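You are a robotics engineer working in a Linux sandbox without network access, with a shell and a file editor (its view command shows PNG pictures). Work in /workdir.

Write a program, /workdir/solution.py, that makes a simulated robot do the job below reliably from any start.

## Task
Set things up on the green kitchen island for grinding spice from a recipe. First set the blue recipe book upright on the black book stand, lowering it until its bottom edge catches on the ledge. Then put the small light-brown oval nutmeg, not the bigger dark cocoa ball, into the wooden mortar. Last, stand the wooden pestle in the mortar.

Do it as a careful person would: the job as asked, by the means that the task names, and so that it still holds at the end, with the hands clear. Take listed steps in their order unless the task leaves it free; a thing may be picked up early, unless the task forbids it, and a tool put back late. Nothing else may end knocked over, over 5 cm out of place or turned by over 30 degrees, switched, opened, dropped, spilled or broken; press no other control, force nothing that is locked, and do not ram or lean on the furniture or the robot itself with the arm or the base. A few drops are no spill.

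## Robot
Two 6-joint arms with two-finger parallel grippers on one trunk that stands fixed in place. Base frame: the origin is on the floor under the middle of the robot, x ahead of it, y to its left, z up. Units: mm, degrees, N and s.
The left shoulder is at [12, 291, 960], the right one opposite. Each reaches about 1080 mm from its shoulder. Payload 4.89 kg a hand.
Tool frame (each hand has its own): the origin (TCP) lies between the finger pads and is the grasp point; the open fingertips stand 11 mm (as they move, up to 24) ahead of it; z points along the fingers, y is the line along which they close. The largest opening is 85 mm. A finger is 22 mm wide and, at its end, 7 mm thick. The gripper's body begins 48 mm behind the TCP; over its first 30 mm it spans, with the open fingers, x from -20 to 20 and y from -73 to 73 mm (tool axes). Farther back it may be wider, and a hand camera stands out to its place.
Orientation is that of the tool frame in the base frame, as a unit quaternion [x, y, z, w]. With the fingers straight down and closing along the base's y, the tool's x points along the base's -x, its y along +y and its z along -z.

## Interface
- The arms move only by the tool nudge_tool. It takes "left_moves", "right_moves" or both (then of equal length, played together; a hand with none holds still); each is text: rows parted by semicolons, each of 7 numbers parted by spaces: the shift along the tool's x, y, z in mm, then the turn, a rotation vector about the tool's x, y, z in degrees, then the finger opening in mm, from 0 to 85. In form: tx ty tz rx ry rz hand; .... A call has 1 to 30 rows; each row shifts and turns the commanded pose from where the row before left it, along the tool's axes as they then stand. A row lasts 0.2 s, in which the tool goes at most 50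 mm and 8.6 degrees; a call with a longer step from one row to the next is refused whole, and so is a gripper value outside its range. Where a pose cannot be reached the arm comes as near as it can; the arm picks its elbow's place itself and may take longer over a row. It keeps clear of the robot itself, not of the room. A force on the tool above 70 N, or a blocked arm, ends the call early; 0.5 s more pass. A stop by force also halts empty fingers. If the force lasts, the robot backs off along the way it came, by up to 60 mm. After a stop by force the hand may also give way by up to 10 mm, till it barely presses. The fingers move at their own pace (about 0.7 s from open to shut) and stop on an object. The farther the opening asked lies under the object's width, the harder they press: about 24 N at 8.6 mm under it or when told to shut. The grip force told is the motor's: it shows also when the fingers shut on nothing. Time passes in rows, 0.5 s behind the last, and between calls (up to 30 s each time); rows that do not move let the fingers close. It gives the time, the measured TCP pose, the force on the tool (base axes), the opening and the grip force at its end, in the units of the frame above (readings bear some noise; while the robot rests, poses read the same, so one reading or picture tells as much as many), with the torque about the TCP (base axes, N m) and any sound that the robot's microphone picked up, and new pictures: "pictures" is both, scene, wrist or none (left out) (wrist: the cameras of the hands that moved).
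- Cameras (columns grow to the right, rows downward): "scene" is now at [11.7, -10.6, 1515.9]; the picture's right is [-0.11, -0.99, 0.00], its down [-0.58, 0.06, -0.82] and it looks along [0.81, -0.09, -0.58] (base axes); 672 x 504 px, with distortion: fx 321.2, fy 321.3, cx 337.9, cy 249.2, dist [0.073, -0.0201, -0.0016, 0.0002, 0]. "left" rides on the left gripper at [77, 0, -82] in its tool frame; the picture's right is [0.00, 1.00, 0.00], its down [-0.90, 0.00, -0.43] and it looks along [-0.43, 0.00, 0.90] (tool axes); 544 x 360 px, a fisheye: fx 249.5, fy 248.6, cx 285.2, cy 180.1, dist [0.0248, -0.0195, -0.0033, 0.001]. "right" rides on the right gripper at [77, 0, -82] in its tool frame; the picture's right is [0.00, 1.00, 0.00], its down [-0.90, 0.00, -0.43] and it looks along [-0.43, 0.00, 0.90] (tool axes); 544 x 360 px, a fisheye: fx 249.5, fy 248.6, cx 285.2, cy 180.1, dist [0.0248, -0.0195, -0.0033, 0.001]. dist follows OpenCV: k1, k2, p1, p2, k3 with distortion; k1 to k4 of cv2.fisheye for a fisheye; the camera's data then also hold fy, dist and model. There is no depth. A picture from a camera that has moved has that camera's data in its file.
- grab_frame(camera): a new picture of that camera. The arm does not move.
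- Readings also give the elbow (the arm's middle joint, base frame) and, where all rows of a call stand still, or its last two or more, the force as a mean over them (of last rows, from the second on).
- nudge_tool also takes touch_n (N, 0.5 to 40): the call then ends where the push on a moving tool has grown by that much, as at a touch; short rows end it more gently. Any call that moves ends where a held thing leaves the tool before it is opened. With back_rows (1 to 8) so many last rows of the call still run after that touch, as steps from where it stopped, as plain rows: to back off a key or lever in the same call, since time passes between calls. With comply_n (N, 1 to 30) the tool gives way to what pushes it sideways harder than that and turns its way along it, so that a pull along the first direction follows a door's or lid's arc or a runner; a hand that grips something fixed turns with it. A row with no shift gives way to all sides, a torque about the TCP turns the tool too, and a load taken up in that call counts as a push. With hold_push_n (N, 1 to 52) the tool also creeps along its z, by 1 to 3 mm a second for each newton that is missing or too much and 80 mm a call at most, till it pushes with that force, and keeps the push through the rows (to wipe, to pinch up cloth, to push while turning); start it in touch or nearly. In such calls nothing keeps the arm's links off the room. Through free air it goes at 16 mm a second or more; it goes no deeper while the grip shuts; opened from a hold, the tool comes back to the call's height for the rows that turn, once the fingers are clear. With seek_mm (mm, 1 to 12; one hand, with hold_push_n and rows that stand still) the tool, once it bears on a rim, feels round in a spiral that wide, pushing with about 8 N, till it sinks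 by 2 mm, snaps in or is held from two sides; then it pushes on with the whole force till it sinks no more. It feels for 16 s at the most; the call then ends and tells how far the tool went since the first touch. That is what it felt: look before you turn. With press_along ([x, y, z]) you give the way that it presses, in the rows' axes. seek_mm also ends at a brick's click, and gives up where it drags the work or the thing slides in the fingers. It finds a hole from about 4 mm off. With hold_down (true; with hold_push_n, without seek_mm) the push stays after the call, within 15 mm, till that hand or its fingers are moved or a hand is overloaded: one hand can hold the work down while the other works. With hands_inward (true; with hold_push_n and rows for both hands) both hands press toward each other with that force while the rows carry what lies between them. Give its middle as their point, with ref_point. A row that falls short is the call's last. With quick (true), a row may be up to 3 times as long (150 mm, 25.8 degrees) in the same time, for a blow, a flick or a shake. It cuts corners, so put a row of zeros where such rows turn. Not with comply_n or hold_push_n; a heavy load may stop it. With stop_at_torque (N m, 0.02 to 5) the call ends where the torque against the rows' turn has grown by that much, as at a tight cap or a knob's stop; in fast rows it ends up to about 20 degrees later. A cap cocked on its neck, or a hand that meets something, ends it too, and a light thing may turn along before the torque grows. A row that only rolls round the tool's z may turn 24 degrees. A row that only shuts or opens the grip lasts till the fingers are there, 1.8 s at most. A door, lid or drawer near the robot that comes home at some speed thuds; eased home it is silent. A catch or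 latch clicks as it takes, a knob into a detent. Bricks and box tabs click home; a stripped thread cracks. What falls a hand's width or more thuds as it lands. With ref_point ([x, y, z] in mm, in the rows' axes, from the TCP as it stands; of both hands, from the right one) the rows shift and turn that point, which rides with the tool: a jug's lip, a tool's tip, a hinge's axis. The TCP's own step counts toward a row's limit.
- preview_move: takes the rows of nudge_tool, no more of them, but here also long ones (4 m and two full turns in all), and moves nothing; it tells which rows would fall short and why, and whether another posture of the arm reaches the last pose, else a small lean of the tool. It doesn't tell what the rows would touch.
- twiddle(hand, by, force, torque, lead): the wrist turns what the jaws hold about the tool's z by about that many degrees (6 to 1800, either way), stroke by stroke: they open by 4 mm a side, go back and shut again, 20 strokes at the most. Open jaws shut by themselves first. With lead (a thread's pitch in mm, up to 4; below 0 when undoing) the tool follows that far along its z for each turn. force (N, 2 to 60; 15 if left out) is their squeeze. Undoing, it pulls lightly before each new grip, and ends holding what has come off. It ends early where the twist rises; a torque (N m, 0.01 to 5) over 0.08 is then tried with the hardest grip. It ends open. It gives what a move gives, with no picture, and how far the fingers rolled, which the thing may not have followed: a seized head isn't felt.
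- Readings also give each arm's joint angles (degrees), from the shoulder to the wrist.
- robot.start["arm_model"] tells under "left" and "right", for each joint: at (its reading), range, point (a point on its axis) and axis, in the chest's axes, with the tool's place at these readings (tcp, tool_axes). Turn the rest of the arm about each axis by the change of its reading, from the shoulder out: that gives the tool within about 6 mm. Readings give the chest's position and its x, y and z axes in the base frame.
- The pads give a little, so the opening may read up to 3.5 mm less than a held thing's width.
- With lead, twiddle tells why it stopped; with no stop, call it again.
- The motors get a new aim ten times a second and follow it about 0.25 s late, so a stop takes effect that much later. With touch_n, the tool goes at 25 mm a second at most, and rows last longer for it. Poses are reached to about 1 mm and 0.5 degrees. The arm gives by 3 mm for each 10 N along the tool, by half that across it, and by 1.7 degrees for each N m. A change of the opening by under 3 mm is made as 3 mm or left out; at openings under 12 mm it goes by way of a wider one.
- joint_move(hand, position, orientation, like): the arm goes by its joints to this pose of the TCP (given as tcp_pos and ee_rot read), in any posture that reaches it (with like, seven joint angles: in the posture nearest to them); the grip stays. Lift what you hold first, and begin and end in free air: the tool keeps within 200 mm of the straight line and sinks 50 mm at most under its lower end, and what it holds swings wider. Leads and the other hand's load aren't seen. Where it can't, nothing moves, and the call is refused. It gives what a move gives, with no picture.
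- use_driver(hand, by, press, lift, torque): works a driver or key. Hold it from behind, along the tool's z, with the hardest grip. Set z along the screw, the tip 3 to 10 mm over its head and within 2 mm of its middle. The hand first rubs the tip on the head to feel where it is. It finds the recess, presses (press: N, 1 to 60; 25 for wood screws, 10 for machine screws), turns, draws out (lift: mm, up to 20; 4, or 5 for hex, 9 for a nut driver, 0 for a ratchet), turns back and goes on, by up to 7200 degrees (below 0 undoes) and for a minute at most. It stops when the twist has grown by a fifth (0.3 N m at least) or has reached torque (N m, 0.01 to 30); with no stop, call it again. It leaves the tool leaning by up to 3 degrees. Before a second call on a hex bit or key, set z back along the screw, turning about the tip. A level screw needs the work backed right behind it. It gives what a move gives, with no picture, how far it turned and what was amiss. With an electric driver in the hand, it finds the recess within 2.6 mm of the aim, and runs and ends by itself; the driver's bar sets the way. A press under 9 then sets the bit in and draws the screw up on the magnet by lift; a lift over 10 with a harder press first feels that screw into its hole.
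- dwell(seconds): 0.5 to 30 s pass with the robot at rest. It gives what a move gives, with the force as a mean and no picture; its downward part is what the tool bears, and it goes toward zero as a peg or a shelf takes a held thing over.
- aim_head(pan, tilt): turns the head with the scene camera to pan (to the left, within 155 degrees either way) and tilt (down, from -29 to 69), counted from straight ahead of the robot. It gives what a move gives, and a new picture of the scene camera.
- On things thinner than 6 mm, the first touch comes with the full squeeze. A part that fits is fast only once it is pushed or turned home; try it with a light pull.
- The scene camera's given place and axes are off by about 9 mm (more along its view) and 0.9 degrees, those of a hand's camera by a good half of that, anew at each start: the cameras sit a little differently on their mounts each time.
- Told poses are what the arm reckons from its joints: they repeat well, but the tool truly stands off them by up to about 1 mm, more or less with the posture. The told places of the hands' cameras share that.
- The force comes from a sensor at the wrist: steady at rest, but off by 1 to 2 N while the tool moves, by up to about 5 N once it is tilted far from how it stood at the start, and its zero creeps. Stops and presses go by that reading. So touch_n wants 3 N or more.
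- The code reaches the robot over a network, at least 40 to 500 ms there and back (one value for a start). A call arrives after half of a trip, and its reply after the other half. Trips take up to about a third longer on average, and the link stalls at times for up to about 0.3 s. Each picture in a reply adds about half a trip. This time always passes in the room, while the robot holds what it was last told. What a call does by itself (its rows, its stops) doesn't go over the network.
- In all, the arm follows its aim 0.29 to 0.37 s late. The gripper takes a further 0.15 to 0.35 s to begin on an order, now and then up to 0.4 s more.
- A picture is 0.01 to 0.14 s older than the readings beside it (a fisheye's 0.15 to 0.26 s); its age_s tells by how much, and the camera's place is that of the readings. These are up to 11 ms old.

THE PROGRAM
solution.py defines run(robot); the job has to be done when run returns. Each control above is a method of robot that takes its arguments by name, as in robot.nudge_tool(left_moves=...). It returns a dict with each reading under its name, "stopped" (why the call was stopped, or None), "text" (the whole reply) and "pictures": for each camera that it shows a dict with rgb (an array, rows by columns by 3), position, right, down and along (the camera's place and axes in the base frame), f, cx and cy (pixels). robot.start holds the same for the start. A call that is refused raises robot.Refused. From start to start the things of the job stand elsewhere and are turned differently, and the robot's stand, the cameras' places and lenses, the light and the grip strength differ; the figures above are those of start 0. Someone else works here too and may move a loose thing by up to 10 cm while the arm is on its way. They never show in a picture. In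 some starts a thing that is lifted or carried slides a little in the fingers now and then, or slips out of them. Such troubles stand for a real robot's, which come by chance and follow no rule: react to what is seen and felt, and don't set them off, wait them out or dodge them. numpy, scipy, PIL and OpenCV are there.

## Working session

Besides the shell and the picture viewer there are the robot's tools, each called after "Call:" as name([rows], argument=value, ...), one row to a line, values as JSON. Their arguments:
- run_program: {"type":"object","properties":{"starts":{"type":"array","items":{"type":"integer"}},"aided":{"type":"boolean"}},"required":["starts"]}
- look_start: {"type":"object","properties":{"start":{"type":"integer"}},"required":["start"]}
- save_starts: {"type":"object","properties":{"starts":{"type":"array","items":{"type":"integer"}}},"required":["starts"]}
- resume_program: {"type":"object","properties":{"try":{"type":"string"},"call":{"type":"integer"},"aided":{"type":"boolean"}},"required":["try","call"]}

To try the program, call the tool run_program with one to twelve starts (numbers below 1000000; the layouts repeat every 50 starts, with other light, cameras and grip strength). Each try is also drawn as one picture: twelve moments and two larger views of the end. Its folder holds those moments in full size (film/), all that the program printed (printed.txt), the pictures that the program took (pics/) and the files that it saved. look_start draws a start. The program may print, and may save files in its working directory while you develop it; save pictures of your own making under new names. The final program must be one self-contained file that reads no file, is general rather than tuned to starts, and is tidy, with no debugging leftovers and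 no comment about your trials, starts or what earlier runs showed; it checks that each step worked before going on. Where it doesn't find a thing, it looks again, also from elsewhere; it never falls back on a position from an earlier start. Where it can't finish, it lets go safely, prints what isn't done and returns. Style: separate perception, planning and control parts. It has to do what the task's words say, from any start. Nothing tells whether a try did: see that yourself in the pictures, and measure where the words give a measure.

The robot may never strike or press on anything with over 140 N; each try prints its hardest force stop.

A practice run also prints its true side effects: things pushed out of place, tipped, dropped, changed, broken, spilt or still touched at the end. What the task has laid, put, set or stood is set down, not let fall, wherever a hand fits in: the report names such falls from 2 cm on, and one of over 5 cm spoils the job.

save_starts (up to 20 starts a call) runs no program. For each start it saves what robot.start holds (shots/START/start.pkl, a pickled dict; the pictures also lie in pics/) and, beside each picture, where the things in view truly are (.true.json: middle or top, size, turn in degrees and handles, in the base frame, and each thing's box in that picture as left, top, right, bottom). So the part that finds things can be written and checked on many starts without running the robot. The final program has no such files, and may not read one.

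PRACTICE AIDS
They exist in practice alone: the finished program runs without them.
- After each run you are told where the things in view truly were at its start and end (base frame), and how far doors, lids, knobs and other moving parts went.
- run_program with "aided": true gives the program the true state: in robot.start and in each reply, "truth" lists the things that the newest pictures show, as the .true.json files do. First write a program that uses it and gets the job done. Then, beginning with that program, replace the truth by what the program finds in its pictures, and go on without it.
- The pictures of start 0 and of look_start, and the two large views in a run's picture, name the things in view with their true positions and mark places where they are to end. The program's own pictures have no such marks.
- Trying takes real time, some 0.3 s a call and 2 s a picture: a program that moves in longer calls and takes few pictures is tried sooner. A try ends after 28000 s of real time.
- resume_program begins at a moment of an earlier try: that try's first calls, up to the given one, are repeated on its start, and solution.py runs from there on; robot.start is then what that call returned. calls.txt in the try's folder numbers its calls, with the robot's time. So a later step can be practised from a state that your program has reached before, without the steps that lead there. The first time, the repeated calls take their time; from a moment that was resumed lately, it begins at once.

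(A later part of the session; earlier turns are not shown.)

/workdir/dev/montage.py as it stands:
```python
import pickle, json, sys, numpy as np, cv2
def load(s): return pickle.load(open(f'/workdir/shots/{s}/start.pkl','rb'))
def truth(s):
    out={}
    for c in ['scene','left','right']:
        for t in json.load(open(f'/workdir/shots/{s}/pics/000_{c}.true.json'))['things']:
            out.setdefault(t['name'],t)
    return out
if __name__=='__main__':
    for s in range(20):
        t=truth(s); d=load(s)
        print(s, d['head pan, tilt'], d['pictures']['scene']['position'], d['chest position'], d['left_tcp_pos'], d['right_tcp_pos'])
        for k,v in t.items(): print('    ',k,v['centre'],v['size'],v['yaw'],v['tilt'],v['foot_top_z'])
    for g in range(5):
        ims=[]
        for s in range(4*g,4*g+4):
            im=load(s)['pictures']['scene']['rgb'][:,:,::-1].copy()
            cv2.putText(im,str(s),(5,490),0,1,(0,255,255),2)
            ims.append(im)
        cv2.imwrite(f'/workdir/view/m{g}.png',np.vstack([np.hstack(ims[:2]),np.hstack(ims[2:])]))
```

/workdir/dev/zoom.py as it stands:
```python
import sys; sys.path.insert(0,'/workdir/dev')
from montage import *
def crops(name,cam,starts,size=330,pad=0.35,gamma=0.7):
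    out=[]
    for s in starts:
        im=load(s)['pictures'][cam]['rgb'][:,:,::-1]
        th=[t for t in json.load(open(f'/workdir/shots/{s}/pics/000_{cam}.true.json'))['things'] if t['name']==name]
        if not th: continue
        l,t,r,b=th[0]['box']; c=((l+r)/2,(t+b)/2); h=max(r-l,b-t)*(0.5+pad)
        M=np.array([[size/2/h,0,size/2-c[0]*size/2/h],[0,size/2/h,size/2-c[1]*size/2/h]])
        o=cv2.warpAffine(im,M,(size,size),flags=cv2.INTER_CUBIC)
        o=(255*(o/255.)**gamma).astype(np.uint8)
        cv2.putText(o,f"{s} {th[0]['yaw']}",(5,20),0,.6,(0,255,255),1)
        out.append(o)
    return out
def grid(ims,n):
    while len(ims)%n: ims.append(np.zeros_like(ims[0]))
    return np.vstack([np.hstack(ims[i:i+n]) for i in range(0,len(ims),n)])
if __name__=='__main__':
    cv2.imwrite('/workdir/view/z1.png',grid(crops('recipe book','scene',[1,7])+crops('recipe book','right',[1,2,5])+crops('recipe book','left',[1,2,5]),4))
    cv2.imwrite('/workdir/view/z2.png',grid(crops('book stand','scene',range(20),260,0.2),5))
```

View /workdir/view/z1.png

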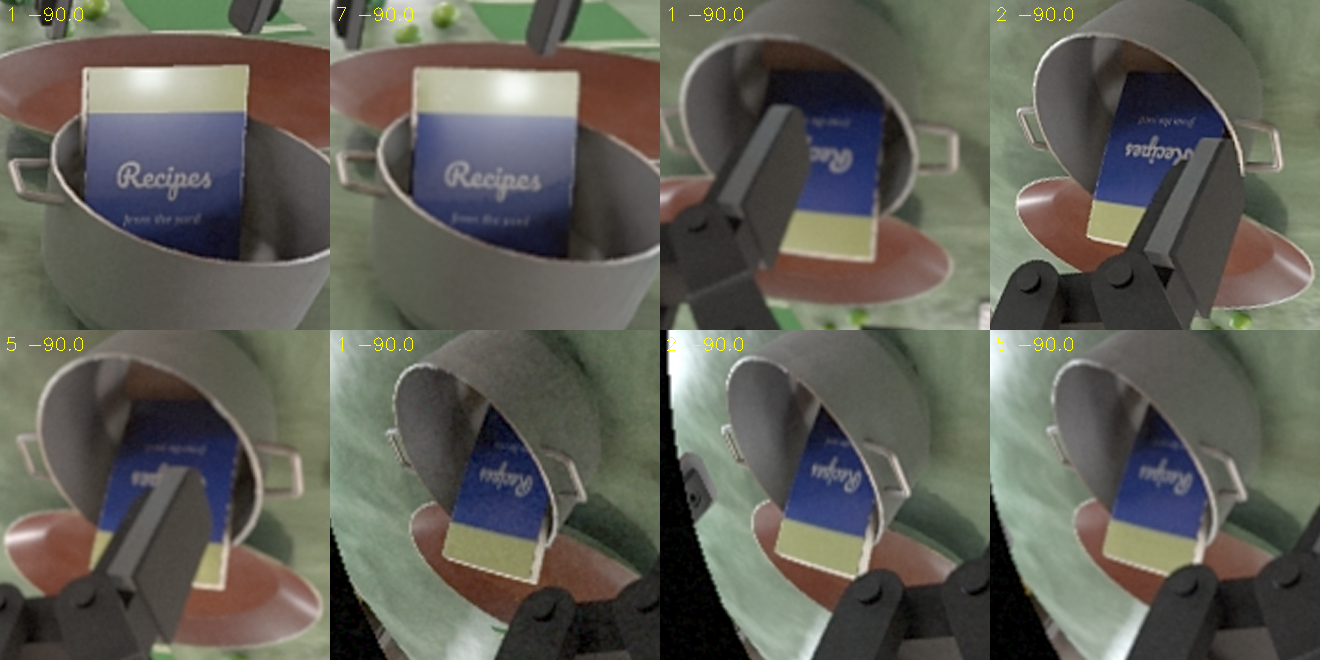

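View /workdir/view/z2.png

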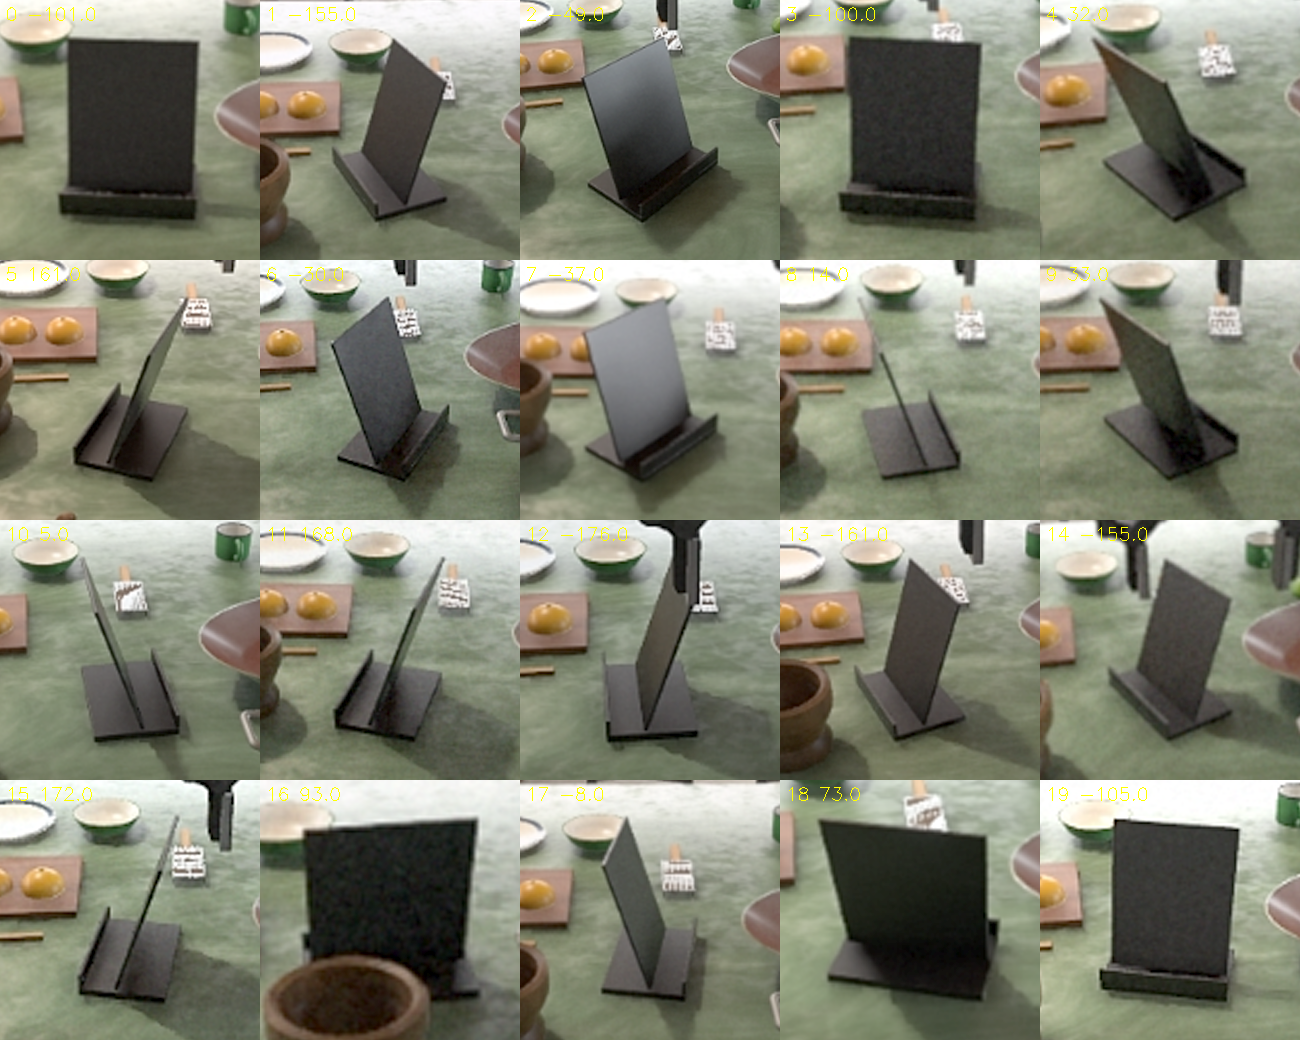

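Call:
save_starts(starts=[20,21,22,23,24,25,26,27,28,29,30,31,32,33,34,35,36,37,38,39])

```text
shots/20: start.pkl, pics/000_scene.true.json, pics/000_right.true.json, pics/000_left.true.json
shots/21: start.pkl, pics/000_scene.true.json, pics/000_right.true.json, pics/000_left.true.json
shots/22: start.pkl, pics/000_scene.true.json, pics/000_right.true.json, pics/000_left.true.json
shots/23: start.pkl, pics/000_scene.true.json, pics/000_right.true.json, pics/000_left.true.json
shots/24: start.pkl, pics/000_scene.true.json, pics/000_right.true.json, pics/000_left.true.json
shots/25: start.pkl, pics/000_scene.true.json, pics/000_right.true.json, pics/000_left.true.json
shots/26: start.pkl, pics/000_scene.true.json, pics/000_right.true.json, pics/000_left.true.json
shots/27: start.pkl, pics/000_scene.true.json, pics/000_right.true.json, pics/000_left.true.json
shots/28: start.pkl, pics/000_scene.true.json, pics/000_right.true.json, pics/000_left.true.json
shots/29: start.pkl, pics/000_scene.true.json, pics/000_right.true.json, pics/000_left.true.json
shots/30: start.pkl, pics/000_scene.true.json, pics/000_right.true.json, pics/000_left.true.json
shots/31: start.pkl, pics/000_scene.true.json, pics/000_right.true.json, pics/000_left.true.json
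shots/32: start.pkl, pics/000_scene.true.json, pics/000_right.true.json, pics/000_left.true.json
shots/33: start.pkl, pics/000_scene.true.json, pics/000_right.true.json, pics/000_left.true.json
shots/34: start.pkl, pics/000_scene.true.json, pics/000_right.true.json, pics/000_left.true.json
shots/35: start.pkl, pics/000_scene.true.json, pics/000_right.true.json, pics/000_left.true.json
shots/36: start.pkl, pics/000_scene.true.json, pics/000_right.true.json, pics/000_left.true.json
shots/37: start.pkl, pics/000_scene.true.json, pics/000_right.true.json, pics/000_left.true.json
shots/38: start.pkl, pics/000_scene.true.json, pics/000_right.true.json, pics/000_left.true.json
shots/39: start.pkl, pics/000_scene.true.json, pics/000_right.true.json, pics/000_left.true.json
```

```bash
cd /workdir; cat > dev/tab.py <<'E'
import sys; sys.path.insert(0,'/workdir/dev')
from montage import *
for s in range(40):
    t=truth(s); d=load(s)
    b=np.array(t['recipe book']['centre'][:2])
    f=lambda n:(t[n]['centre'][:2],t[n]['yaw']) if n in t else None
    p=d['pictures']
    print(s,b,'stand',f('book stand'),'mortar',f('wooden mortar')[0],'nut',f('nutmeg')[0],'pes',f('pestle')[0], 'f',p['scene']['f'],p['left']['f'],p['scene']['rgb'].shape[:2],p['left']['rgb'].shape[:2],p['left']['model'][0],p['scene']['model'][0])
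E
python3 dev/tab.py
```

```text
0 [ 638. -390.] stand ([843.0, -108.0], -101.0) mortar [735.0, 166.0] nut [558.0, -122.0] pes [809.0, 364.0] f 321.2 249.5 (504, 672) (360, 544) f r
1 [ 638. -340.] stand ([848.0, 0.0], -155.0) mortar [742.0, 206.0] nut [613.0, -27.0] pes [809.0, 413.0] f 324.5 249.5 (504, 672) (360, 544) f r
2 [ 638. -390.] stand ([696.0, -73.0], -49.0) mortar [768.0, 196.0] nut [510.0, 307.0] pes [809.0, 363.0] f 338.7 249.5 (504, 672) (360, 544) f r
3 [ 638. -340.] stand ([725.0, -18.0], -100.0) mortar [701.0, 231.0] nut [494.0, 337.0] pes [809.0, 414.0] f 266.0 249.5 (504, 672) (360, 544) f r
4 [ 688. -340.] stand ([879.0, -11.0], 32.0) mortar [839.0, 262.0] nut [705.0, 169.0] pes [859.0, 413.0] f 254.4 249.5 (504, 672) (360, 544) f r
5 [ 638. -340.] stand ([770.0, 17.0], 161.0) mortar [811.0, 269.0] nut [582.0, 102.0] pes [809.0, 414.0] f 305.7 249.5 (504, 672) (360, 544) f r
6 [ 638. -340.] stand ([762.0, -51.0], -30.0) mortar [702.0, 277.0] nut [444.0, 134.0] pes [809.0, 413.0] f 276.7 249.5 (504, 672) (360, 544) f r
7 [ 688. -290.] stand ([853.0, 61.0], -37.0) mortar [848.0, 285.0] nut [689.0, 247.0] pes [859.0, 463.0] f 287.0 249.5 (504, 672) (360, 544) f r
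8 [ 638. -340.] stand ([786.0, 18.0], 14.0) mortar [756.0, 247.0] nut [446.0, 116.0] pes [809.0, 414.0] f 261.1 249.5 (504, 672) (360, 544) f r
9 [ 688. -340.] stand ([846.0, 3.0], 33.0) mortar [844.0, 297.0] nut [704.0, 375.0] pes [859.0, 413.0] f 274.7 249.5 (504, 672) (360, 544) f r
10 [ 588. -340.] stand ([796.0, -70.0], 5.0) mortar [676.0, 201.0] nut [577.0, -48.0] pes [759.0, 414.0] f 340.2 249.5 (504, 672) (360, 544) f r
11 [ 688. -290.] stand ([850.0, 50.0], 168.0) mortar [831.0, 278.0] nut [626.0, 5.0] pes [859.0, 464.0] f 317.8 249.5 (504, 672) (360, 544) f r
12 [ 688. -340.] stand ([903.0, -6.0], -176.0) mortar [841.0, 293.0] nut [528.0, 136.0] pes [859.0, 414.0] f 327.2 249.5 (504, 672) (360, 544) f r
13 [ 638. -390.] stand ([798.0, -31.0], -161.0) mortar [708.0, 149.0] nut [471.0, 115.0] pes [809.0, 363.0] f 280.3 249.5 (504, 672) (360, 544) f r
14 [ 588. -390.] stand ([822.0, -109.0], -155.0) mortar [704.0, 132.0] nut [502.0, 342.0] pes [759.0, 364.0] f 253.0 249.5 (504, 672) (360, 544) f r
15 [ 588. -290.] stand ([828.0, 40.0], 172.0) mortar [669.0, 324.0] nut [579.0, 99.0] pes [759.0, 464.0] f 285.1 249.5 (504, 672) (360, 544) f r
16 [ 688. -340.] stand ([1010.0, -56.0], 93.0) mortar [801.0, -4.0] nut [499.0, 164.0] pes [859.0, 413.0] f 330.9 249.5 (504, 672) (360, 544) f r
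17 [ 638. -290.] stand ([892.0, -2.0], -8.0) mortar [717.0, 198.0] nut [609.0, 10.0] pes [809.0, 464.0] f 331.1 249.5 (504, 672) (360, 544) f r
18 [ 588. -340.] stand ([762.0, -61.0], 73.0) mortar [704.0, 219.0] nut [462.0, 269.0] pes [759.0, 413.0] f 329.9 249.5 (504, 672) (360, 544) f r
19 [ 588. -390.] stand ([808.0, -90.0], -105.0) mortar [661.0, 150.0] nut [412.0, 81.0] pes [759.0, 364.0] f 279.1 249.5 (504, 672) (360, 544) f r
20 [ 638. -290.] stand ([908.0, 15.0], 142.0) mortar [761.0, 232.0] nut [619.0, 423.0] pes [809.0, 464.0] f 335.1 249.5 (504, 672) (360, 544) f r
21 [ 638. -340.] stand ([772.0, -34.0], -112.0) mortar [803.0, 167.0] nut [639.0, 312.0] pes [809.0, 413.0] f 335.6 249.5 (504, 672) (360, 544) f r
22 [ 638. -390.] stand ([866.0, -38.0], 103.0) mortar [769.0, 207.0] nut [502.0, 42.0] pes [809.0, 364.0] f 307.9 249.5 (504, 672) (360, 544) f r
23 [ 638. -340.] stand ([719.0, -53.0], 158.0) mortar [762.0, 250.0] nut [621.0, 214.0] pes [809.0, 413.0] f 281.1 249.5 (504, 672) (360, 544) f r
24 [ 638. -390.] stand ([852.0, -102.0], -46.0) mortar [758.0, 113.0] nut [477.0, 32.0] pes [809.0, 364.0] f 306.8 249.5 (504, 672) (360, 544) f r
25 [ 588. -290.] stand ([824.0, -26.0], 3.0) mortar [707.0, 273.0] nut [424.0, 197.0] pes [759.0, 463.0] f 335.1 249.5 (504, 672) (360, 544) f r
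26 [ 588. -340.] stand ([741.0, -66.0], 180.0) mortar [719.0, 110.0] nut [453.0, 68.0] pes [759.0, 413.0] f 249.3 249.5 (504, 672) (360, 544) f r
27 [ 638. -340.] stand ([925.0, -37.0], -118.0) mortar [721.0, 173.0] nut [625.0, -6.0] pes [809.0, 414.0] f 307.4 249.5 (504, 672) (360, 544) f r
28 [ 588. -390.] stand ([764.0, -95.0], -28.0) mortar [721.0, 95.0] nut [467.0, 8.0] pes [759.0, 364.0] f 341.7 249.5 (504, 672) (360, 544) f r
29 [ 588. -340.] stand ([791.0, -1.0], 50.0) mortar [662.0, 244.0] nut [619.0, 98.0] pes [759.0, 413.0] f 298.9 249.5 (504, 672) (360, 544) f r
30 [ 588. -340.] stand ([647.0, -6.0], -133.0) mortar [687.0, 210.0] nut [407.0, -14.0] pes [759.0, 413.0] f 281.8 249.5 (504, 672) (360, 544) f r
31 [ 588. -290.] stand ([821.0, 46.0], 171.0) mortar [665.0, 294.0] nut [414.0, 46.0] pes [759.0, 463.0] f 272.7 249.5 (504, 672) (360, 544) f r
32 [ 638. -340.] stand ([808.0, -13.0], 35.0) mortar [780.0, 200.0] nut [678.0, 170.0] pes [809.0, 414.0] f 275.7 249.5 (504, 672) (360, 544) f r
33 [ 638. -340.] stand ([862.0, -2.0], -100.0) mortar [771.0, 262.0] nut [522.0, 115.0] pes [809.0, 413.0] f 301.0 249.5 (504, 672) (360, 544) f r
34 [ 638. -340.] stand ([859.0, -13.0], 80.0) mortar [729.0, 253.0] nut [588.0, 92.0] pes [809.0, 413.0] f 286.3 249.5 (504, 672) (360, 544) f r
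35 [ 638. -290.] stand ([851.0, 36.0], -1.0) mortar [741.0, 309.0] nut [663.0, -2.0] pes [809.0, 463.0] f 266.5 249.5 (504, 672) (360, 544) f r
36 [ 688. -390.] stand ([842.0, -99.0], -78.0) mortar [788.0, 167.0] nut [647.0, -134.0] pes [859.0, 364.0] f 266.4 249.5 (504, 672) (360, 544) f r
37 [ 588. -340.] stand ([783.0, -50.0], 97.0) mortar [689.0, 241.0] nut [429.0, 333.0] pes [759.0, 414.0] f 342.0 249.5 (504, 672) (360, 544) f r
38 [ 638. -340.] stand ([731.0, 0.0], -118.0) mortar [768.0, 266.0] nut [483.0, 212.0] pes [809.0, 414.0] f 259.3 249.5 (504, 672) (360, 544) f r
39 [ 638. -340.] stand ([840.0, -51.0], -118.0) mortar [702.0, 230.0] nut [595.0, -33.0] pes [809.0, 413.0] f 334.7 249.5 (504, 672) (360, 544) f r
```

```bash
cd /workdir; cat > dev/base.py <<'E'
import math, pickle
import cv2
import numpy as np
from scipy.spatial.transform import Rotation

UP = np.array([0.0, 0.0, 1.0])
def unit(v):
    v = np.asarray(v, float); return v / np.linalg.norm(v)
def rot(axis, deg):
    return Rotation.from_rotvec(unit(axis) * math.radians(deg)).as_matrix()
def pose(R, p):
    T = np.eye(4); T[:3, :3] = R; T[:3, 3] = p; return T
def frame(z, x):
    z = unit(z); x = unit(np.asarray(x, float) - np.dot(x, z) * z)
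    return np.column_stack([x, np.cross(z, x), z])
def heading(deg):
    return np.array([math.cos(math.radians(deg)), math.sin(math.radians(deg)), 0.0])
SIDE = {'left': 1, 'right': -1}
def fk(hand, q):
    s = SIDE[hand]; q1, q2, _, q4, q5, q6, q7 = np.radians(q)
    f = np.array([math.cos(q1), -s * math.sin(q1), 0]); l = np.cross(UP, f)
    t = q2 + q4 - q5
    a = f * math.cos(t) - UP * math.sin(t); d = -f * math.sin(t) - UP * math.cos(t)
    W = np.array([60, 420 * s, 960.]) + f * (425 * math.sin(q2) + 392 * math.sin(q2 + q4)) + UP * (425 * math.cos(q2) + 392 * math.cos(q2 + q4)) + 100 * a - s * 134 * l
    z = -s * l * math.cos(q6) + d * math.sin(q6)
    x = rot(-s * z, math.degrees(q7)) @ -a
    return pose(frame(z, x), W + 242 * z)
def ik(hand, T, flip=1):
    s = SIDE[hand]; z = T[:3, 2]
    W = T[:3, 3] - 242 * z - np.array([60, 420 * s, 960.])
    r = math.hypot(W[0], W[1])
    if r < 140: return None
    psi = math.atan2(W[1], W[0]) + s * math.asin(134 / r)
    f = np.array([math.cos(psi), math.sin(psi), 0]); l = np.cross(UP, f)
    q6 = flip * math.acos(np.clip(-s * z @ l, -1, 1))
    t = math.atan2(-flip * z @ f, -flip * z[2])
    a = f * math.cos(t) - UP * math.sin(t)
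    P = W - 100 * a; u, v = P @ f, P[2]
    c = (u * u + v * v - 425 ** 2 - 392 ** 2) / (2 * 425 * 392)
    if abs(c) > 1: return None
    q4 = math.acos(c); q2 = math.atan2(u, v) - math.atan2(392 * math.sin(q4), 425 + 392 * c)
    q7 = math.atan2(-s * z @ np.cross(-a, T[:3, 0]), -a @ T[:3, 0])
    q = np.degrees([-s * psi, q2, 0, q4, q2 + q4 - t, q6, q7])
    q[4] = (q[4] + 76) % 360 - 76
    return q
CAM = pose(np.array([[0, 1, 0], [-0.9018, 0, -0.4322], [-0.4322, 0, 0.9018]]).T, [77, 0, -82])
def look_pose(eye, target, xdir):
    """tool pose with the camera at eye looking at target; xdir ~ tool x"""
    al = unit(np.asarray(target, float) - eye); dn = unit(-np.asarray(xdir, float) + np.dot(xdir, al) * al)
    return pose(np.column_stack([np.cross(dn, al), dn, al]), eye) @ np.linalg.inv(CAM)
class Bot:
    def __init__(s, robot):
        s.r = robot; s.last = robot.start; s.gap = {'left': 85, 'right': 85}; s.truth = {}
        s.note(robot.start)
    def note(s, rep):
        s.last = {**s.last, **rep}
        for t in rep.get('truth', []) or []:
            if isinstance(t, dict): s.truth[t['name']] = t
        return rep
    def T(s, h):
        return pose(Rotation.from_quat(s.last[h + '_ee_rot']).as_matrix(), s.last[h + '_tcp_pos'])
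    def rows(s, h, goals, step=45, turn=8):
        A = s.T(h); P = [A]
        for B in goals:
            rv = Rotation.from_matrix(A[:3, :3].T @ B[:3, :3]).as_rotvec()
            n = max(1, math.ceil(max(np.linalg.norm(B[:3, 3] - A[:3, 3]) / step, math.degrees(np.linalg.norm(rv)) / turn)))
            for i in range(1, n + 1):
                P.append(pose(A[:3, :3] @ Rotation.from_rotvec(rv * i / n).as_matrix(), A[:3, 3] + (B[:3, 3] - A[:3, 3]) * i / n))
            A = B
        out = []
        for A, B in zip(P, P[1:]):
            D = np.linalg.inv(A) @ B
            out.append(' '.join('%.3f' % v for v in [*D[:3, 3], *Rotation.from_matrix(D[:3, :3]).as_rotvec(degrees=True), s.gap[h]]))
        return out
    def move(s, h, *goals, step=45, turn=8, **kw):
        rows = s.rows(h, goals, step, turn)
        for i in range(0, len(rows), 30):
            rep = s.note(s.r.nudge_tool(**{h + '_moves': ';'.join(rows[i:i + 30])}, **kw))
            if rep['stopped']: print('stopped', rep['stopped']); break
        E = np.linalg.inv(goals[-1]) @ s.T(h)
        print(h, 't', rep['t'], 'at', rep[h + '_tcp_pos'], 'err', E[:3, 3].round(1), Rotation.from_matrix(E[:3, :3]).as_rotvec(degrees=True).round(1), 'F', rep[h + '_wrist_force'], 'M', rep[h + '_torque'], 'gap', rep[h + '_finger_gap'])
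        return rep
    def grip(s, h, gap):
        s.gap[h] = gap
        rep = s.note(s.r.nudge_tool(**{h + '_moves': '0 0 0 0 0 0 %g' % gap}))
        print(h, 'grip', gap, rep[h + '_finger_gap'], rep[h + '_grip_force'], rep[h + '_wrist_force'], rep['stopped'])
        return rep
    def snap(s, cam):
        rep = s.note(s.r.grab_frame(camera=cam))
        return rep['pictures'][cam]
E
cat > dev/x1.py <<'E'
def run(robot):
    b = Bot(robot); print(robot.start['truth'])
    tr = b.truth
    book, stand, mor, pes, nut = [np.array(tr[k]['centre']) for k in ['recipe book', 'book stand', 'wooden mortar', 'pestle', 'nutmeg']]
    X = np.array([1., 0, 0]); Y = np.array([0, 1., 0]); shots = []
    def view(h, tgt, off, xd=-X):
        T = look_pose(tgt + off, tgt, xd)
        q = ik(h, T); print('view', T[:3, 3].round(), None if q is None else q.round())
        if q is None: return
        rep = b.move(h, T); print(rep[h + '_joint angles'])
        shots.append(b.snap(h))
    view('right', book + [0, 0, 60], np.array([-200, 0, 260.]))
    print(b.last['text'])
    view('right', book + [0, 0, 60], np.array([-40, 0, 280.]))
    view('right', book + [0, 0, 60], np.array([0, -180, 220.]), -Y)
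    view('right', book + [0, 0, 60], np.array([-60, 120, 260.]), unit([-1, 1, 0]))
    view('right', stand, np.array([-200, 0, 330.]))
    view('right', stand, np.array([-260, -20, 230.]))
    view('right', stand, np.array([-100, -150, 330.]), unit([-1, -1, 0]))
    b.move('right', pose(frame(-UP, -X), [400, -450, 1350]))
    view('left', stand, np.array([-180, 200, 280.]), unit([-1, 1, 0]))
    view('left', mor, np.array([-60, 0, 260.]))
    view('left', mor, np.array([-200, 0, 200.]))
    view('left', mor, np.array([-280, 0, 110.]))
    view('left', mor, np.array([-200, 0, 300.]))
    view('left', pes, np.array([-60, 0, 300.]))
    view('left', pes, np.array([-160, 0, 240.]))
    view('left', nut, np.array([-60, 0, 300.]))
    view('left', nut, np.array([-60, 0, 170.]))
    b.move('left', pose(frame(-UP, -X), [400, 450, 1350]))
    rep = robot.aim_head(pan=0, tilt=42); shots.append(rep['pictures']['scene']); print(rep['text'])
    b.grip('left', 20); shots.append(b.snap('left'))
    b.grip('left', 0); shots.append(b.snap('left'))
    pickle.dump(shots, open('shots.pkl', 'wb'))
E
cat dev/base.py dev/x1.py > solution.py
python3 - <<'E'
import sys; sys.path.insert(0,'/workdir/dev')
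from base import *; from montage import load
for s in range(0,40,8):
    d=load(s)
    for h in SIDE:
        q=d['arm_model'][h]['at']; T=fk(h,q)
        print((T[:3,3]-d[h+'_tcp_pos']).round(1),(ik(h,T)-q).round(2), T[:3,0].round(2))
E
```

```text
[-0.   0.1  0.3] [ 0. -0.  0.  0.  0.  0.  0.] [-1. -0.  0.]
[ 0.  -0.1  0.1] [ 0.  0.  0. -0. -0.  0.  0.] [-1.  0. -0.]
[ 0.2 -0.5  0. ] [-0. -0.  0.  0.  0.  0.  0.] [-1. -0. -0.]
[ 0.  -0.3  0.2] [ 0. -0.  0.  0.  0.  0.  0.] [-1.  0.  0.]
[ 0.1  0.1 -0. ] [ 0. -0.  0.  0. -0.  0. -0.] [-1.  0. -0.]
[-0.2 -0.2  0.2] [-0.  0.  0. -0. -0.  0. -0.] [-1. -0.  0.]
[0.  0.  0.1] [ 0.  0.  0. -0. -0.  0.  0.] [-1. -0. -0.]
[-0.   0.1  0. ] [-0. -0.  0.  0.  0.  0.  0.] [-1.  0. -0.]
[ 0.3 -0.1  0.1] [-0.  0.  0. -0. -0.  0. -0.] [-1.  0. -0.]
[-0.  -0.1  0.1] [ 0.  0.  0. -0. -0.  0.  0.] [-1. -0. -0.]
```

Call:
run_program(starts=[8], aided=true)

```text
start 8: the program ran to its end; ended at 50 s after 33 calls; force stops 0; side effects: none; picture: runs/003_start8/film.png
truly, at the start (base frame, mm): recipe book middle [638.0, -340.0, 1048.0], turned -90.0 degrees; book stand middle [786.0, 18.0, 1041.0], turned 14.0 degrees; nutmeg middle [446.0, 116.0, 950.0], turned -125.0 degrees; wooden mortar middle [756.0, 247.0, 993.0], turned -69.0 degrees; pestle middle [809.0, 414.0, 961.0], turned -180.0 degrees
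truly, at the end (base frame, mm): recipe book middle [638.0, -340.0, 1048.0], turned -90.0 degrees; book stand middle [786.0, 18.0, 1041.0], turned 14.0 degrees; nutmeg middle [446.0, 116.0, 950.0], turned -125.0 degrees; wooden mortar middle [756.0, 247.0, 993.0], turned -69.0 degrees; pestle middle [809.0, 414.0, 961.0], turned -180.0 degrees; soup pot middle [580.0, -340.0, 1020.0], turned 90.0 degrees
. 25. 56. 89.  3.]
left t 25.6 at [752.9, 247.8, 1155.3] err [0.1 0.8 0.9] [ 0.   0.  -0.1] F [-0.2, 0.4, 0.1] M [-0.08, -0.02, -0.01] gap 85.3
[2.9, 43.2, 0.0, 25.3, 55.9, 89.4, 2.9]
view [ 656.  247. 1141.] [  4.   6.   0.  91. 116.  91.   4.]
left t 28.0 at [655.9, 247.6, 1142.3] err [-0.4  0.6 -1. ] [-0.1 -0.1  0. ] F [0.2, -0.8, 0.4] M [0.11, 0.04, 0.08] gap 85.3
[4.3, 5.9, 0.0, 90.7, 116.0, 91.5, 4.0]
view [ 588.  247. 1095.] [  6.  -6.   0. 123. 160.  94.   4.]
left t 30.0 at [587.8, 246.6, 1095.2] err [ 0.5 -0.4 -0.1] [-0.1  0.   0. ] F [0.2, -0.5, 0.1] M [0.07, 0.03, 0.13] gap 85.3
[6.1, -5.8, 0.0, 122.9, 159.8, 94.2, 4.5]
view [ 644.  247. 1223.] [ 4. 10.  0. 69. 88. 91.  4.]
left t 32.3 at [644.2, 246.6, 1222.4] err [-0.4 -0.4  0.3] [ 0.2 -0.2 -0.1] F [-0.5, -0.1, 0.1] M [0.0, -0.07, 0.01] gap 85.3
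[4.0, 10.2, 0.0, 69.6, 87.9, 90.4, 4.0]
view [ 803.  414. 1163.] None
view [ 737.  414. 1131.] [-11.  19.   0.  72.  99.  88. -11.]
left t 34.7 at [737.7, 414.7, 1131.4] err [-1.   0.7 -0.6] [0.  0.2 0.5] F [0.1, -0.7, 0.5] M [0.09, 0.02, 0.02] gap 85.3
[-11.5, 19.1, 0.0, 71.5, 98.3, 88.5, -11.9]
view [ 440.  116. 1152.] [20.  4.  0. 82. 73. 85. 20.]
left t 38.0 at [440.6, 114.7, 1150.8] err [-0.4 -1.3  0.6] [-0.4  0.1 -0.2] F [0.2, 0.5, 0.3] M [-0.1, 0.04, 0.0] gap 85.3
[20.4, 4.3, 0.0, 82.1, 72.8, 85.5, 20.1]
view [ 454.  116. 1030.] [ 21.   3.   0. 102. 100.  88.  21.]
left t 40.1 at [454.0, 115.3, 1030.4] err [-0.2 -0.7 -0.2] [ 0.5  0.4 -0.1] F [0.4, -0.1, 0.3] M [-0.01, 0.07, 0.0] gap 85.3
[20.7, 3.1, 0.0, 102.1, 99.3, 87.2, 20.6]
left t 43.6 at [398.4, 448.7, 1350.6] err [ 1.6 -1.3 -0.6] [-0.1 -0.2  0. ] F [0.0, -0.2, -0.1] M [0.02, 0.0, 0.0] gap 85.3
t: 44.9
left_tcp_pos: [398.5, 449.5, 1350.6]
left_ee_rot: [0.0, 1.0, 0.002, 0.001]
left_wrist_force: [0.2, -0.3, -0.3]
left_torque: [0.04, 0.03, -0.01]
left_finger_gap: 85.3
left_grip_force: 0.2
left_joint angles: [-28.1, -15.2, 0.0, 70.7, 55.7, 90.1, -28.2]
left_elbow: [-35.0, 361.2, 1369.9]
right_tcp_pos: [401.2, -449.8, 1348.3]
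right_ee_rot: [-0.002, 1.0, 0.002, 0.003]
right_wrist_force: [0.2, -0.6, -0.5]
right_torque: [0.07, 0.05, 0.01]
right_finger_gap: 85.3
right_grip_force: 0.1
right_joint angles: [-28.3, -15.1, 0.0, 71.1, 56.1, 89.7, -28.4]
right_elbow: [-34.0, -360.9, 1369.9]
chest position: [-0.0, -0.2, 959.9]
chest axes: [[1.0, 0.0, 0.0], [0.0, 1.0, 0.0], [0.0, 0.0, 1.0]]
head pan, tilt: [-0.1, 41.9]
left grip 20 20.0 0.1 [0.1, -0.1, 0.1] None
left grip 0 0.0 27.0 [0.0, -0.4, -0.1] None
```

```bash
cd /workdir; ls runs/003_start8 runs/003_start8/pics | head -80; head -c 5000 runs/003_start8/printed.txt; python3 - <<'E'
import sys; sys.path.insert(0,'/workdir/dev')
from zoom import *
sh=pickle.load(open('/workdir/runs/003_start8/shots.pkl','rb'))
w=[p['rgb'][:,:,::-1].copy() for p in sh if p['model']=='fisheye']
for i,im in enumerate(w): cv2.putText(im,str(i),(5,20),0,.7,(0,255,255),2)
cv2.imwrite('/workdir/view/a.png',grid(w[:9],3)); cv2.imwrite('/workdir/view/b.png',grid(w[9:],3))
E
```

```text
runs/003_start8:
calls.txt
film
film.png
pics
printed.txt
shots.pkl
solution.py

runs/003_start8/pics:
000_left.json
000_left.png
000_right.json
000_right.png
000_scene.json
000_scene.png
002_right.json
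002_right.png
004_right.json
004_right.png
007_right.json
007_right.png
009_right.json
009_right.png
012_right.json
012_right.png
016_left.json
016_left.png
019_left.json
019_left.png
021_left.json
021_left.png
023_left.json
023_left.png
026_left.json
026_left.png
028_left.json
028_left.png
031_left.json
031_left.png
033_left.json
033_left.png
036_scene.json
036_scene.png
038_left.json
038_left.png
040_left.json
040_left.png
[{'name': 'recipe book', 'centre': [638.0, -340.0, 1048.0], 'size': [160.0, 86.0, 224.0], 'yaw': -90.0, 'tilt': 12, 'foot_top_z': [930.0, 1166.0]}, {'name': 'book stand', 'centre': [786.0, 18.0, 1041.0], 'size': [180.0, 120.0, 202.0], 'yaw': 14.0, 'tilt': 0, 'foot_top_z': [940.0, 1142.0]}, {'name': 'nutmeg', 'centre': [446.0, 116.0, 950.0], 'size': [29.0, 20.0, 21.0], 'yaw': -125.0, 'tilt': 0, 'foot_top_z': [940.0, 961.0]}, {'name': 'wooden mortar', 'centre': [756.0, 247.0, 993.0], 'size': [144.0, 144.0, 105.0], 'yaw': -69.0, 'tilt': 0, 'foot_top_z': [940.0, 1045.0]}, {'name': 'pestle', 'centre': [809.0, 414.0, 961.0], 'size': [200.0, 46.0, 46.0], 'yaw': -180.0, 'tilt': 9, 'foot_top_z': [931.0, 990.0]}]
view [ 530. -340. 1304.] [-7. -8.  0. 77. 81. 88. -7.]
right t 2.3 at [529.9, -340.2, 1304.3] err [ 0.3 -0.2 -0.6] [0.  0.1 0.2] F [0.1, -1.3, -0.1] M [0.14, 0.02, 0.09] gap 85.3
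[-7.5, -7.8, 0.0, 76.9, 80.8, 88.5, -7.1]
taken
view [ 647. -340. 1287.] [-5. 35.  0. 17. 35. 91. -5.]
right t 4.5 at [647.0, -338.9, 1286.3] err [-0.3  1.1  0.3] [ 0.4 -0.5 -0.1] F [-1.2, -0.2, -0.3] M [0.05, -0.12, -0.02] gap 85.3
[-4.5, 34.4, 0.0, 18.6, 36.1, 91.6, -4.4]
view [ 638. -426. 1267.] [ -20.   13.    0.   56.   65.   77. -110.]
right t 8.4 at [638.2, -425.9, 1266.5] err [ 0.1 -0.2  0. ] [-0.3 -0.4 -0.1] F [-0.2, 0.1, -0.7] M [-0.02, -0.01, 0.04] gap 85.3
[-19.7, 13.6, 0.0, 55.9, 64.5, 76.8, -110.4]
view [ 623. -284. 1287.] [ 3. 21.  0. 42. 56. 96. 48.]
right t 13.3 at [623.5, -283.8, 1287.3] err [-0.   0.2 -0. ] [ 0.1 -0.2  0.1] F [-0.9, -0.1, -0.1] M [0.04, -0.11, 0.01] gap 85.3
[3.0, 20.7, 0.0, 41.9, 55.9, 96.5, 48.5]
view [ 671.   18. 1297.] None
view [ 629.    2. 1225.] [ 28.  17.   0.  66. 106.  96.  28.]
right t 16.1 at [628.2, 1.4, 1226.2] err [ 0.2 -0.5 -1. ] [-0.   0.3  0.2] F [0.6, -1.1, -0.1] M [0.1, 0.07, 0.14] gap 85.3
[27.8, 17.3, 0.0, 66.1, 105.6, 96.1, 27.8]
view [ 737.  -69. 1293.] None
right t 19.9 at [401.0, -449.2, 1348.3] err [-1.   0.8  1.7] [-0.5 -0.5 -0.2] F [-0.3, -0.4, -0.2] M [0.05, -0.01, 0.03] gap 85.3
view [ 674.  146. 1267.] [  8.  16.   0.  58.  87.  77. -35.]
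left t 22.8 at [674.1, 145.9, 1267.5] err [-0.5 -0.1 -0.2] [-0.  -0.2  0. ] F [-1.0, 0.0, 0.6] M [0.04, -0.13, 0.09] gap 85.3
[7.7, 16.0, 0.0, 58.4, 87.5, 76.8, -35.4]
view [ 753.  247. 1156.] [ 3. 44.  0. 25. 56. 89.  3.]
left t 25.6 at [752.9, 247.8, 1155.3] err [0.1 0.8 0.9] [ 0.   0.  -0.1] F [-0.2, 0.4, 0.1] M [-0.08, -0.02, -0.01] gap 85.3
[2.9, 43.2, 0.0, 25.3, 55.9, 89.4, 2.9]
view [ 656.  247. 1141.] [  4.   6.   0.  91. 116.  91.   4.]
left t 28.0 at [655.9, 247.6, 1142.3] err [-0.4  0.6 -1. ] [-0.1 -0.1  0. ] F [0.2, -0.8, 0.4] M [0.11, 0.04, 0.08] gap 85.3
[4.3, 5.9, 0.0, 90.7, 116.0, 91.5, 4.0]
view [ 588.  247. 1095.] [  6.  -6.   0. 123. 160.  94.   4.]
left t 30.0 at [587.8, 246.6, 1095.2] err [ 0.5 -0.4 -0.1] [-0.1  0.   0. ] F [0.2, -0.5, 0.1] M [0.07, 0.03, 0.13] gap 85.3
[6.1, -5.8, 0.0, 122.9, 159.8, 94.2, 4.5]
view [ 644.  247. 1223.] [ 4. 10.  0. 69. 88. 91.  4.]
left t 32.3 at [644.2, 246.6, 1222.4] err [-0.4 -0.4  0.3] [ 0.2 -0.2 -0.1] F [-0.5, -0.1, 0.1] M [0.0, -0.07, 0.01] gap 85.3
[4.0, 10.2, 0.0, 69.6, 87.9, 90.4, 4.0]
view [ 803.  414. 1163.] None
view [ 737.  414. 1131.] [-11.  19.   0.  72.  99.  88. -11.]
left t 34.7 at [737.7, 414.7, 1131.4] err [-1.   0.7 -0.6] [0.  0.2 0.5] F [0.1, -0.7, 0.5] M [0.09, 0.02, 0.02] gap 85.3
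[-11.5, 19.1, 0.0, 71.5, 98.3, 88.5, -11.9]
view [ 440.  116. 1152.] [20.  4.  0. 82. 73. 85. 20.]
left t 38.0 at [440.6, 114.7, 1150.8] err [-0.4 -1.3  0.6] [-0.4  0.1 -0.2] F [0.2, 0.5, 0.3] M [-0.1, 0.04, 0.0] gap 85.3
[20.4, 4.3, 0.0, 82.1, 72.8, 85.5, 20.1]
view [ 454.  116. 1030.] [ 21.   3.   0. 102. 100.  88.  21.]
left t 40.1 at [454.0, 115.3, 1030.4] err [-0.2 -0.7 -0.2] [ 0.5  0.4 -0.1] F [0.4, -0.1, 0.3] M [-0.01, 0.07, 0.0] gap 85.3
[20.7, 3.1, 0.0, 102.1, 99.3, 87.2, 20.6]
left t 43.6 at [398.4, 448.7, 1350.6] err [ 1.6 -1.3 -0.6] [-0.1 -0.2  0. ] F [0.0, -0.2, -0.1] M [0.02, 0.0, 0.0] gap 85.3
t: 44.9
left_tcp_pos: [398.5, 449.5, 1350.6]
left_ee_rot: [0.0, 1.0, 0.002, 0.001]
left_wrist_force: [0.2, -0.3, -0.3]
left_torque: [0.04, 0.03, -0.01]
left_finger_gap: 85.3
left_grip_force: 0.2
left_joint angles: [-28.1, -15.2, 0.0, 70.7, 55.7, 90.1, -28.2]
left_elbow: [-35.0, 361.2, 1369.9]
right_tcp_pos: [401.2, -449.8, 1348.3]
right_ee_rot: [-0.002, 1.0, 0.002, 0.003]
right_wrist_force: [0.2, -0.6, -0.5]
right_torque: [0.07, 0.05, 0.01]
right_finger_gap: 85.3
right_grip_force: 0.1
right_joint angles: [-28.3, -15.1, 0.0, 71.1, 56.1, 89.7, -28.4]
right_elbow: [-34.0, -360.9, 1369.9]
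chest position: [-0.0, -0.2, 959.9]
chest axes: [[1.0, 0.0, 0.0], [0.0, 1.0, 0.0], [0.0, 0.0, 1.0]]
head pan, tilt: [-0.1, 41.9]
left grip 20 20.0 0.1 [0.1, -0.1, 0.1] None
left grip 0 0.0 27.0 [0.0, -0.4, -0.1] None
```

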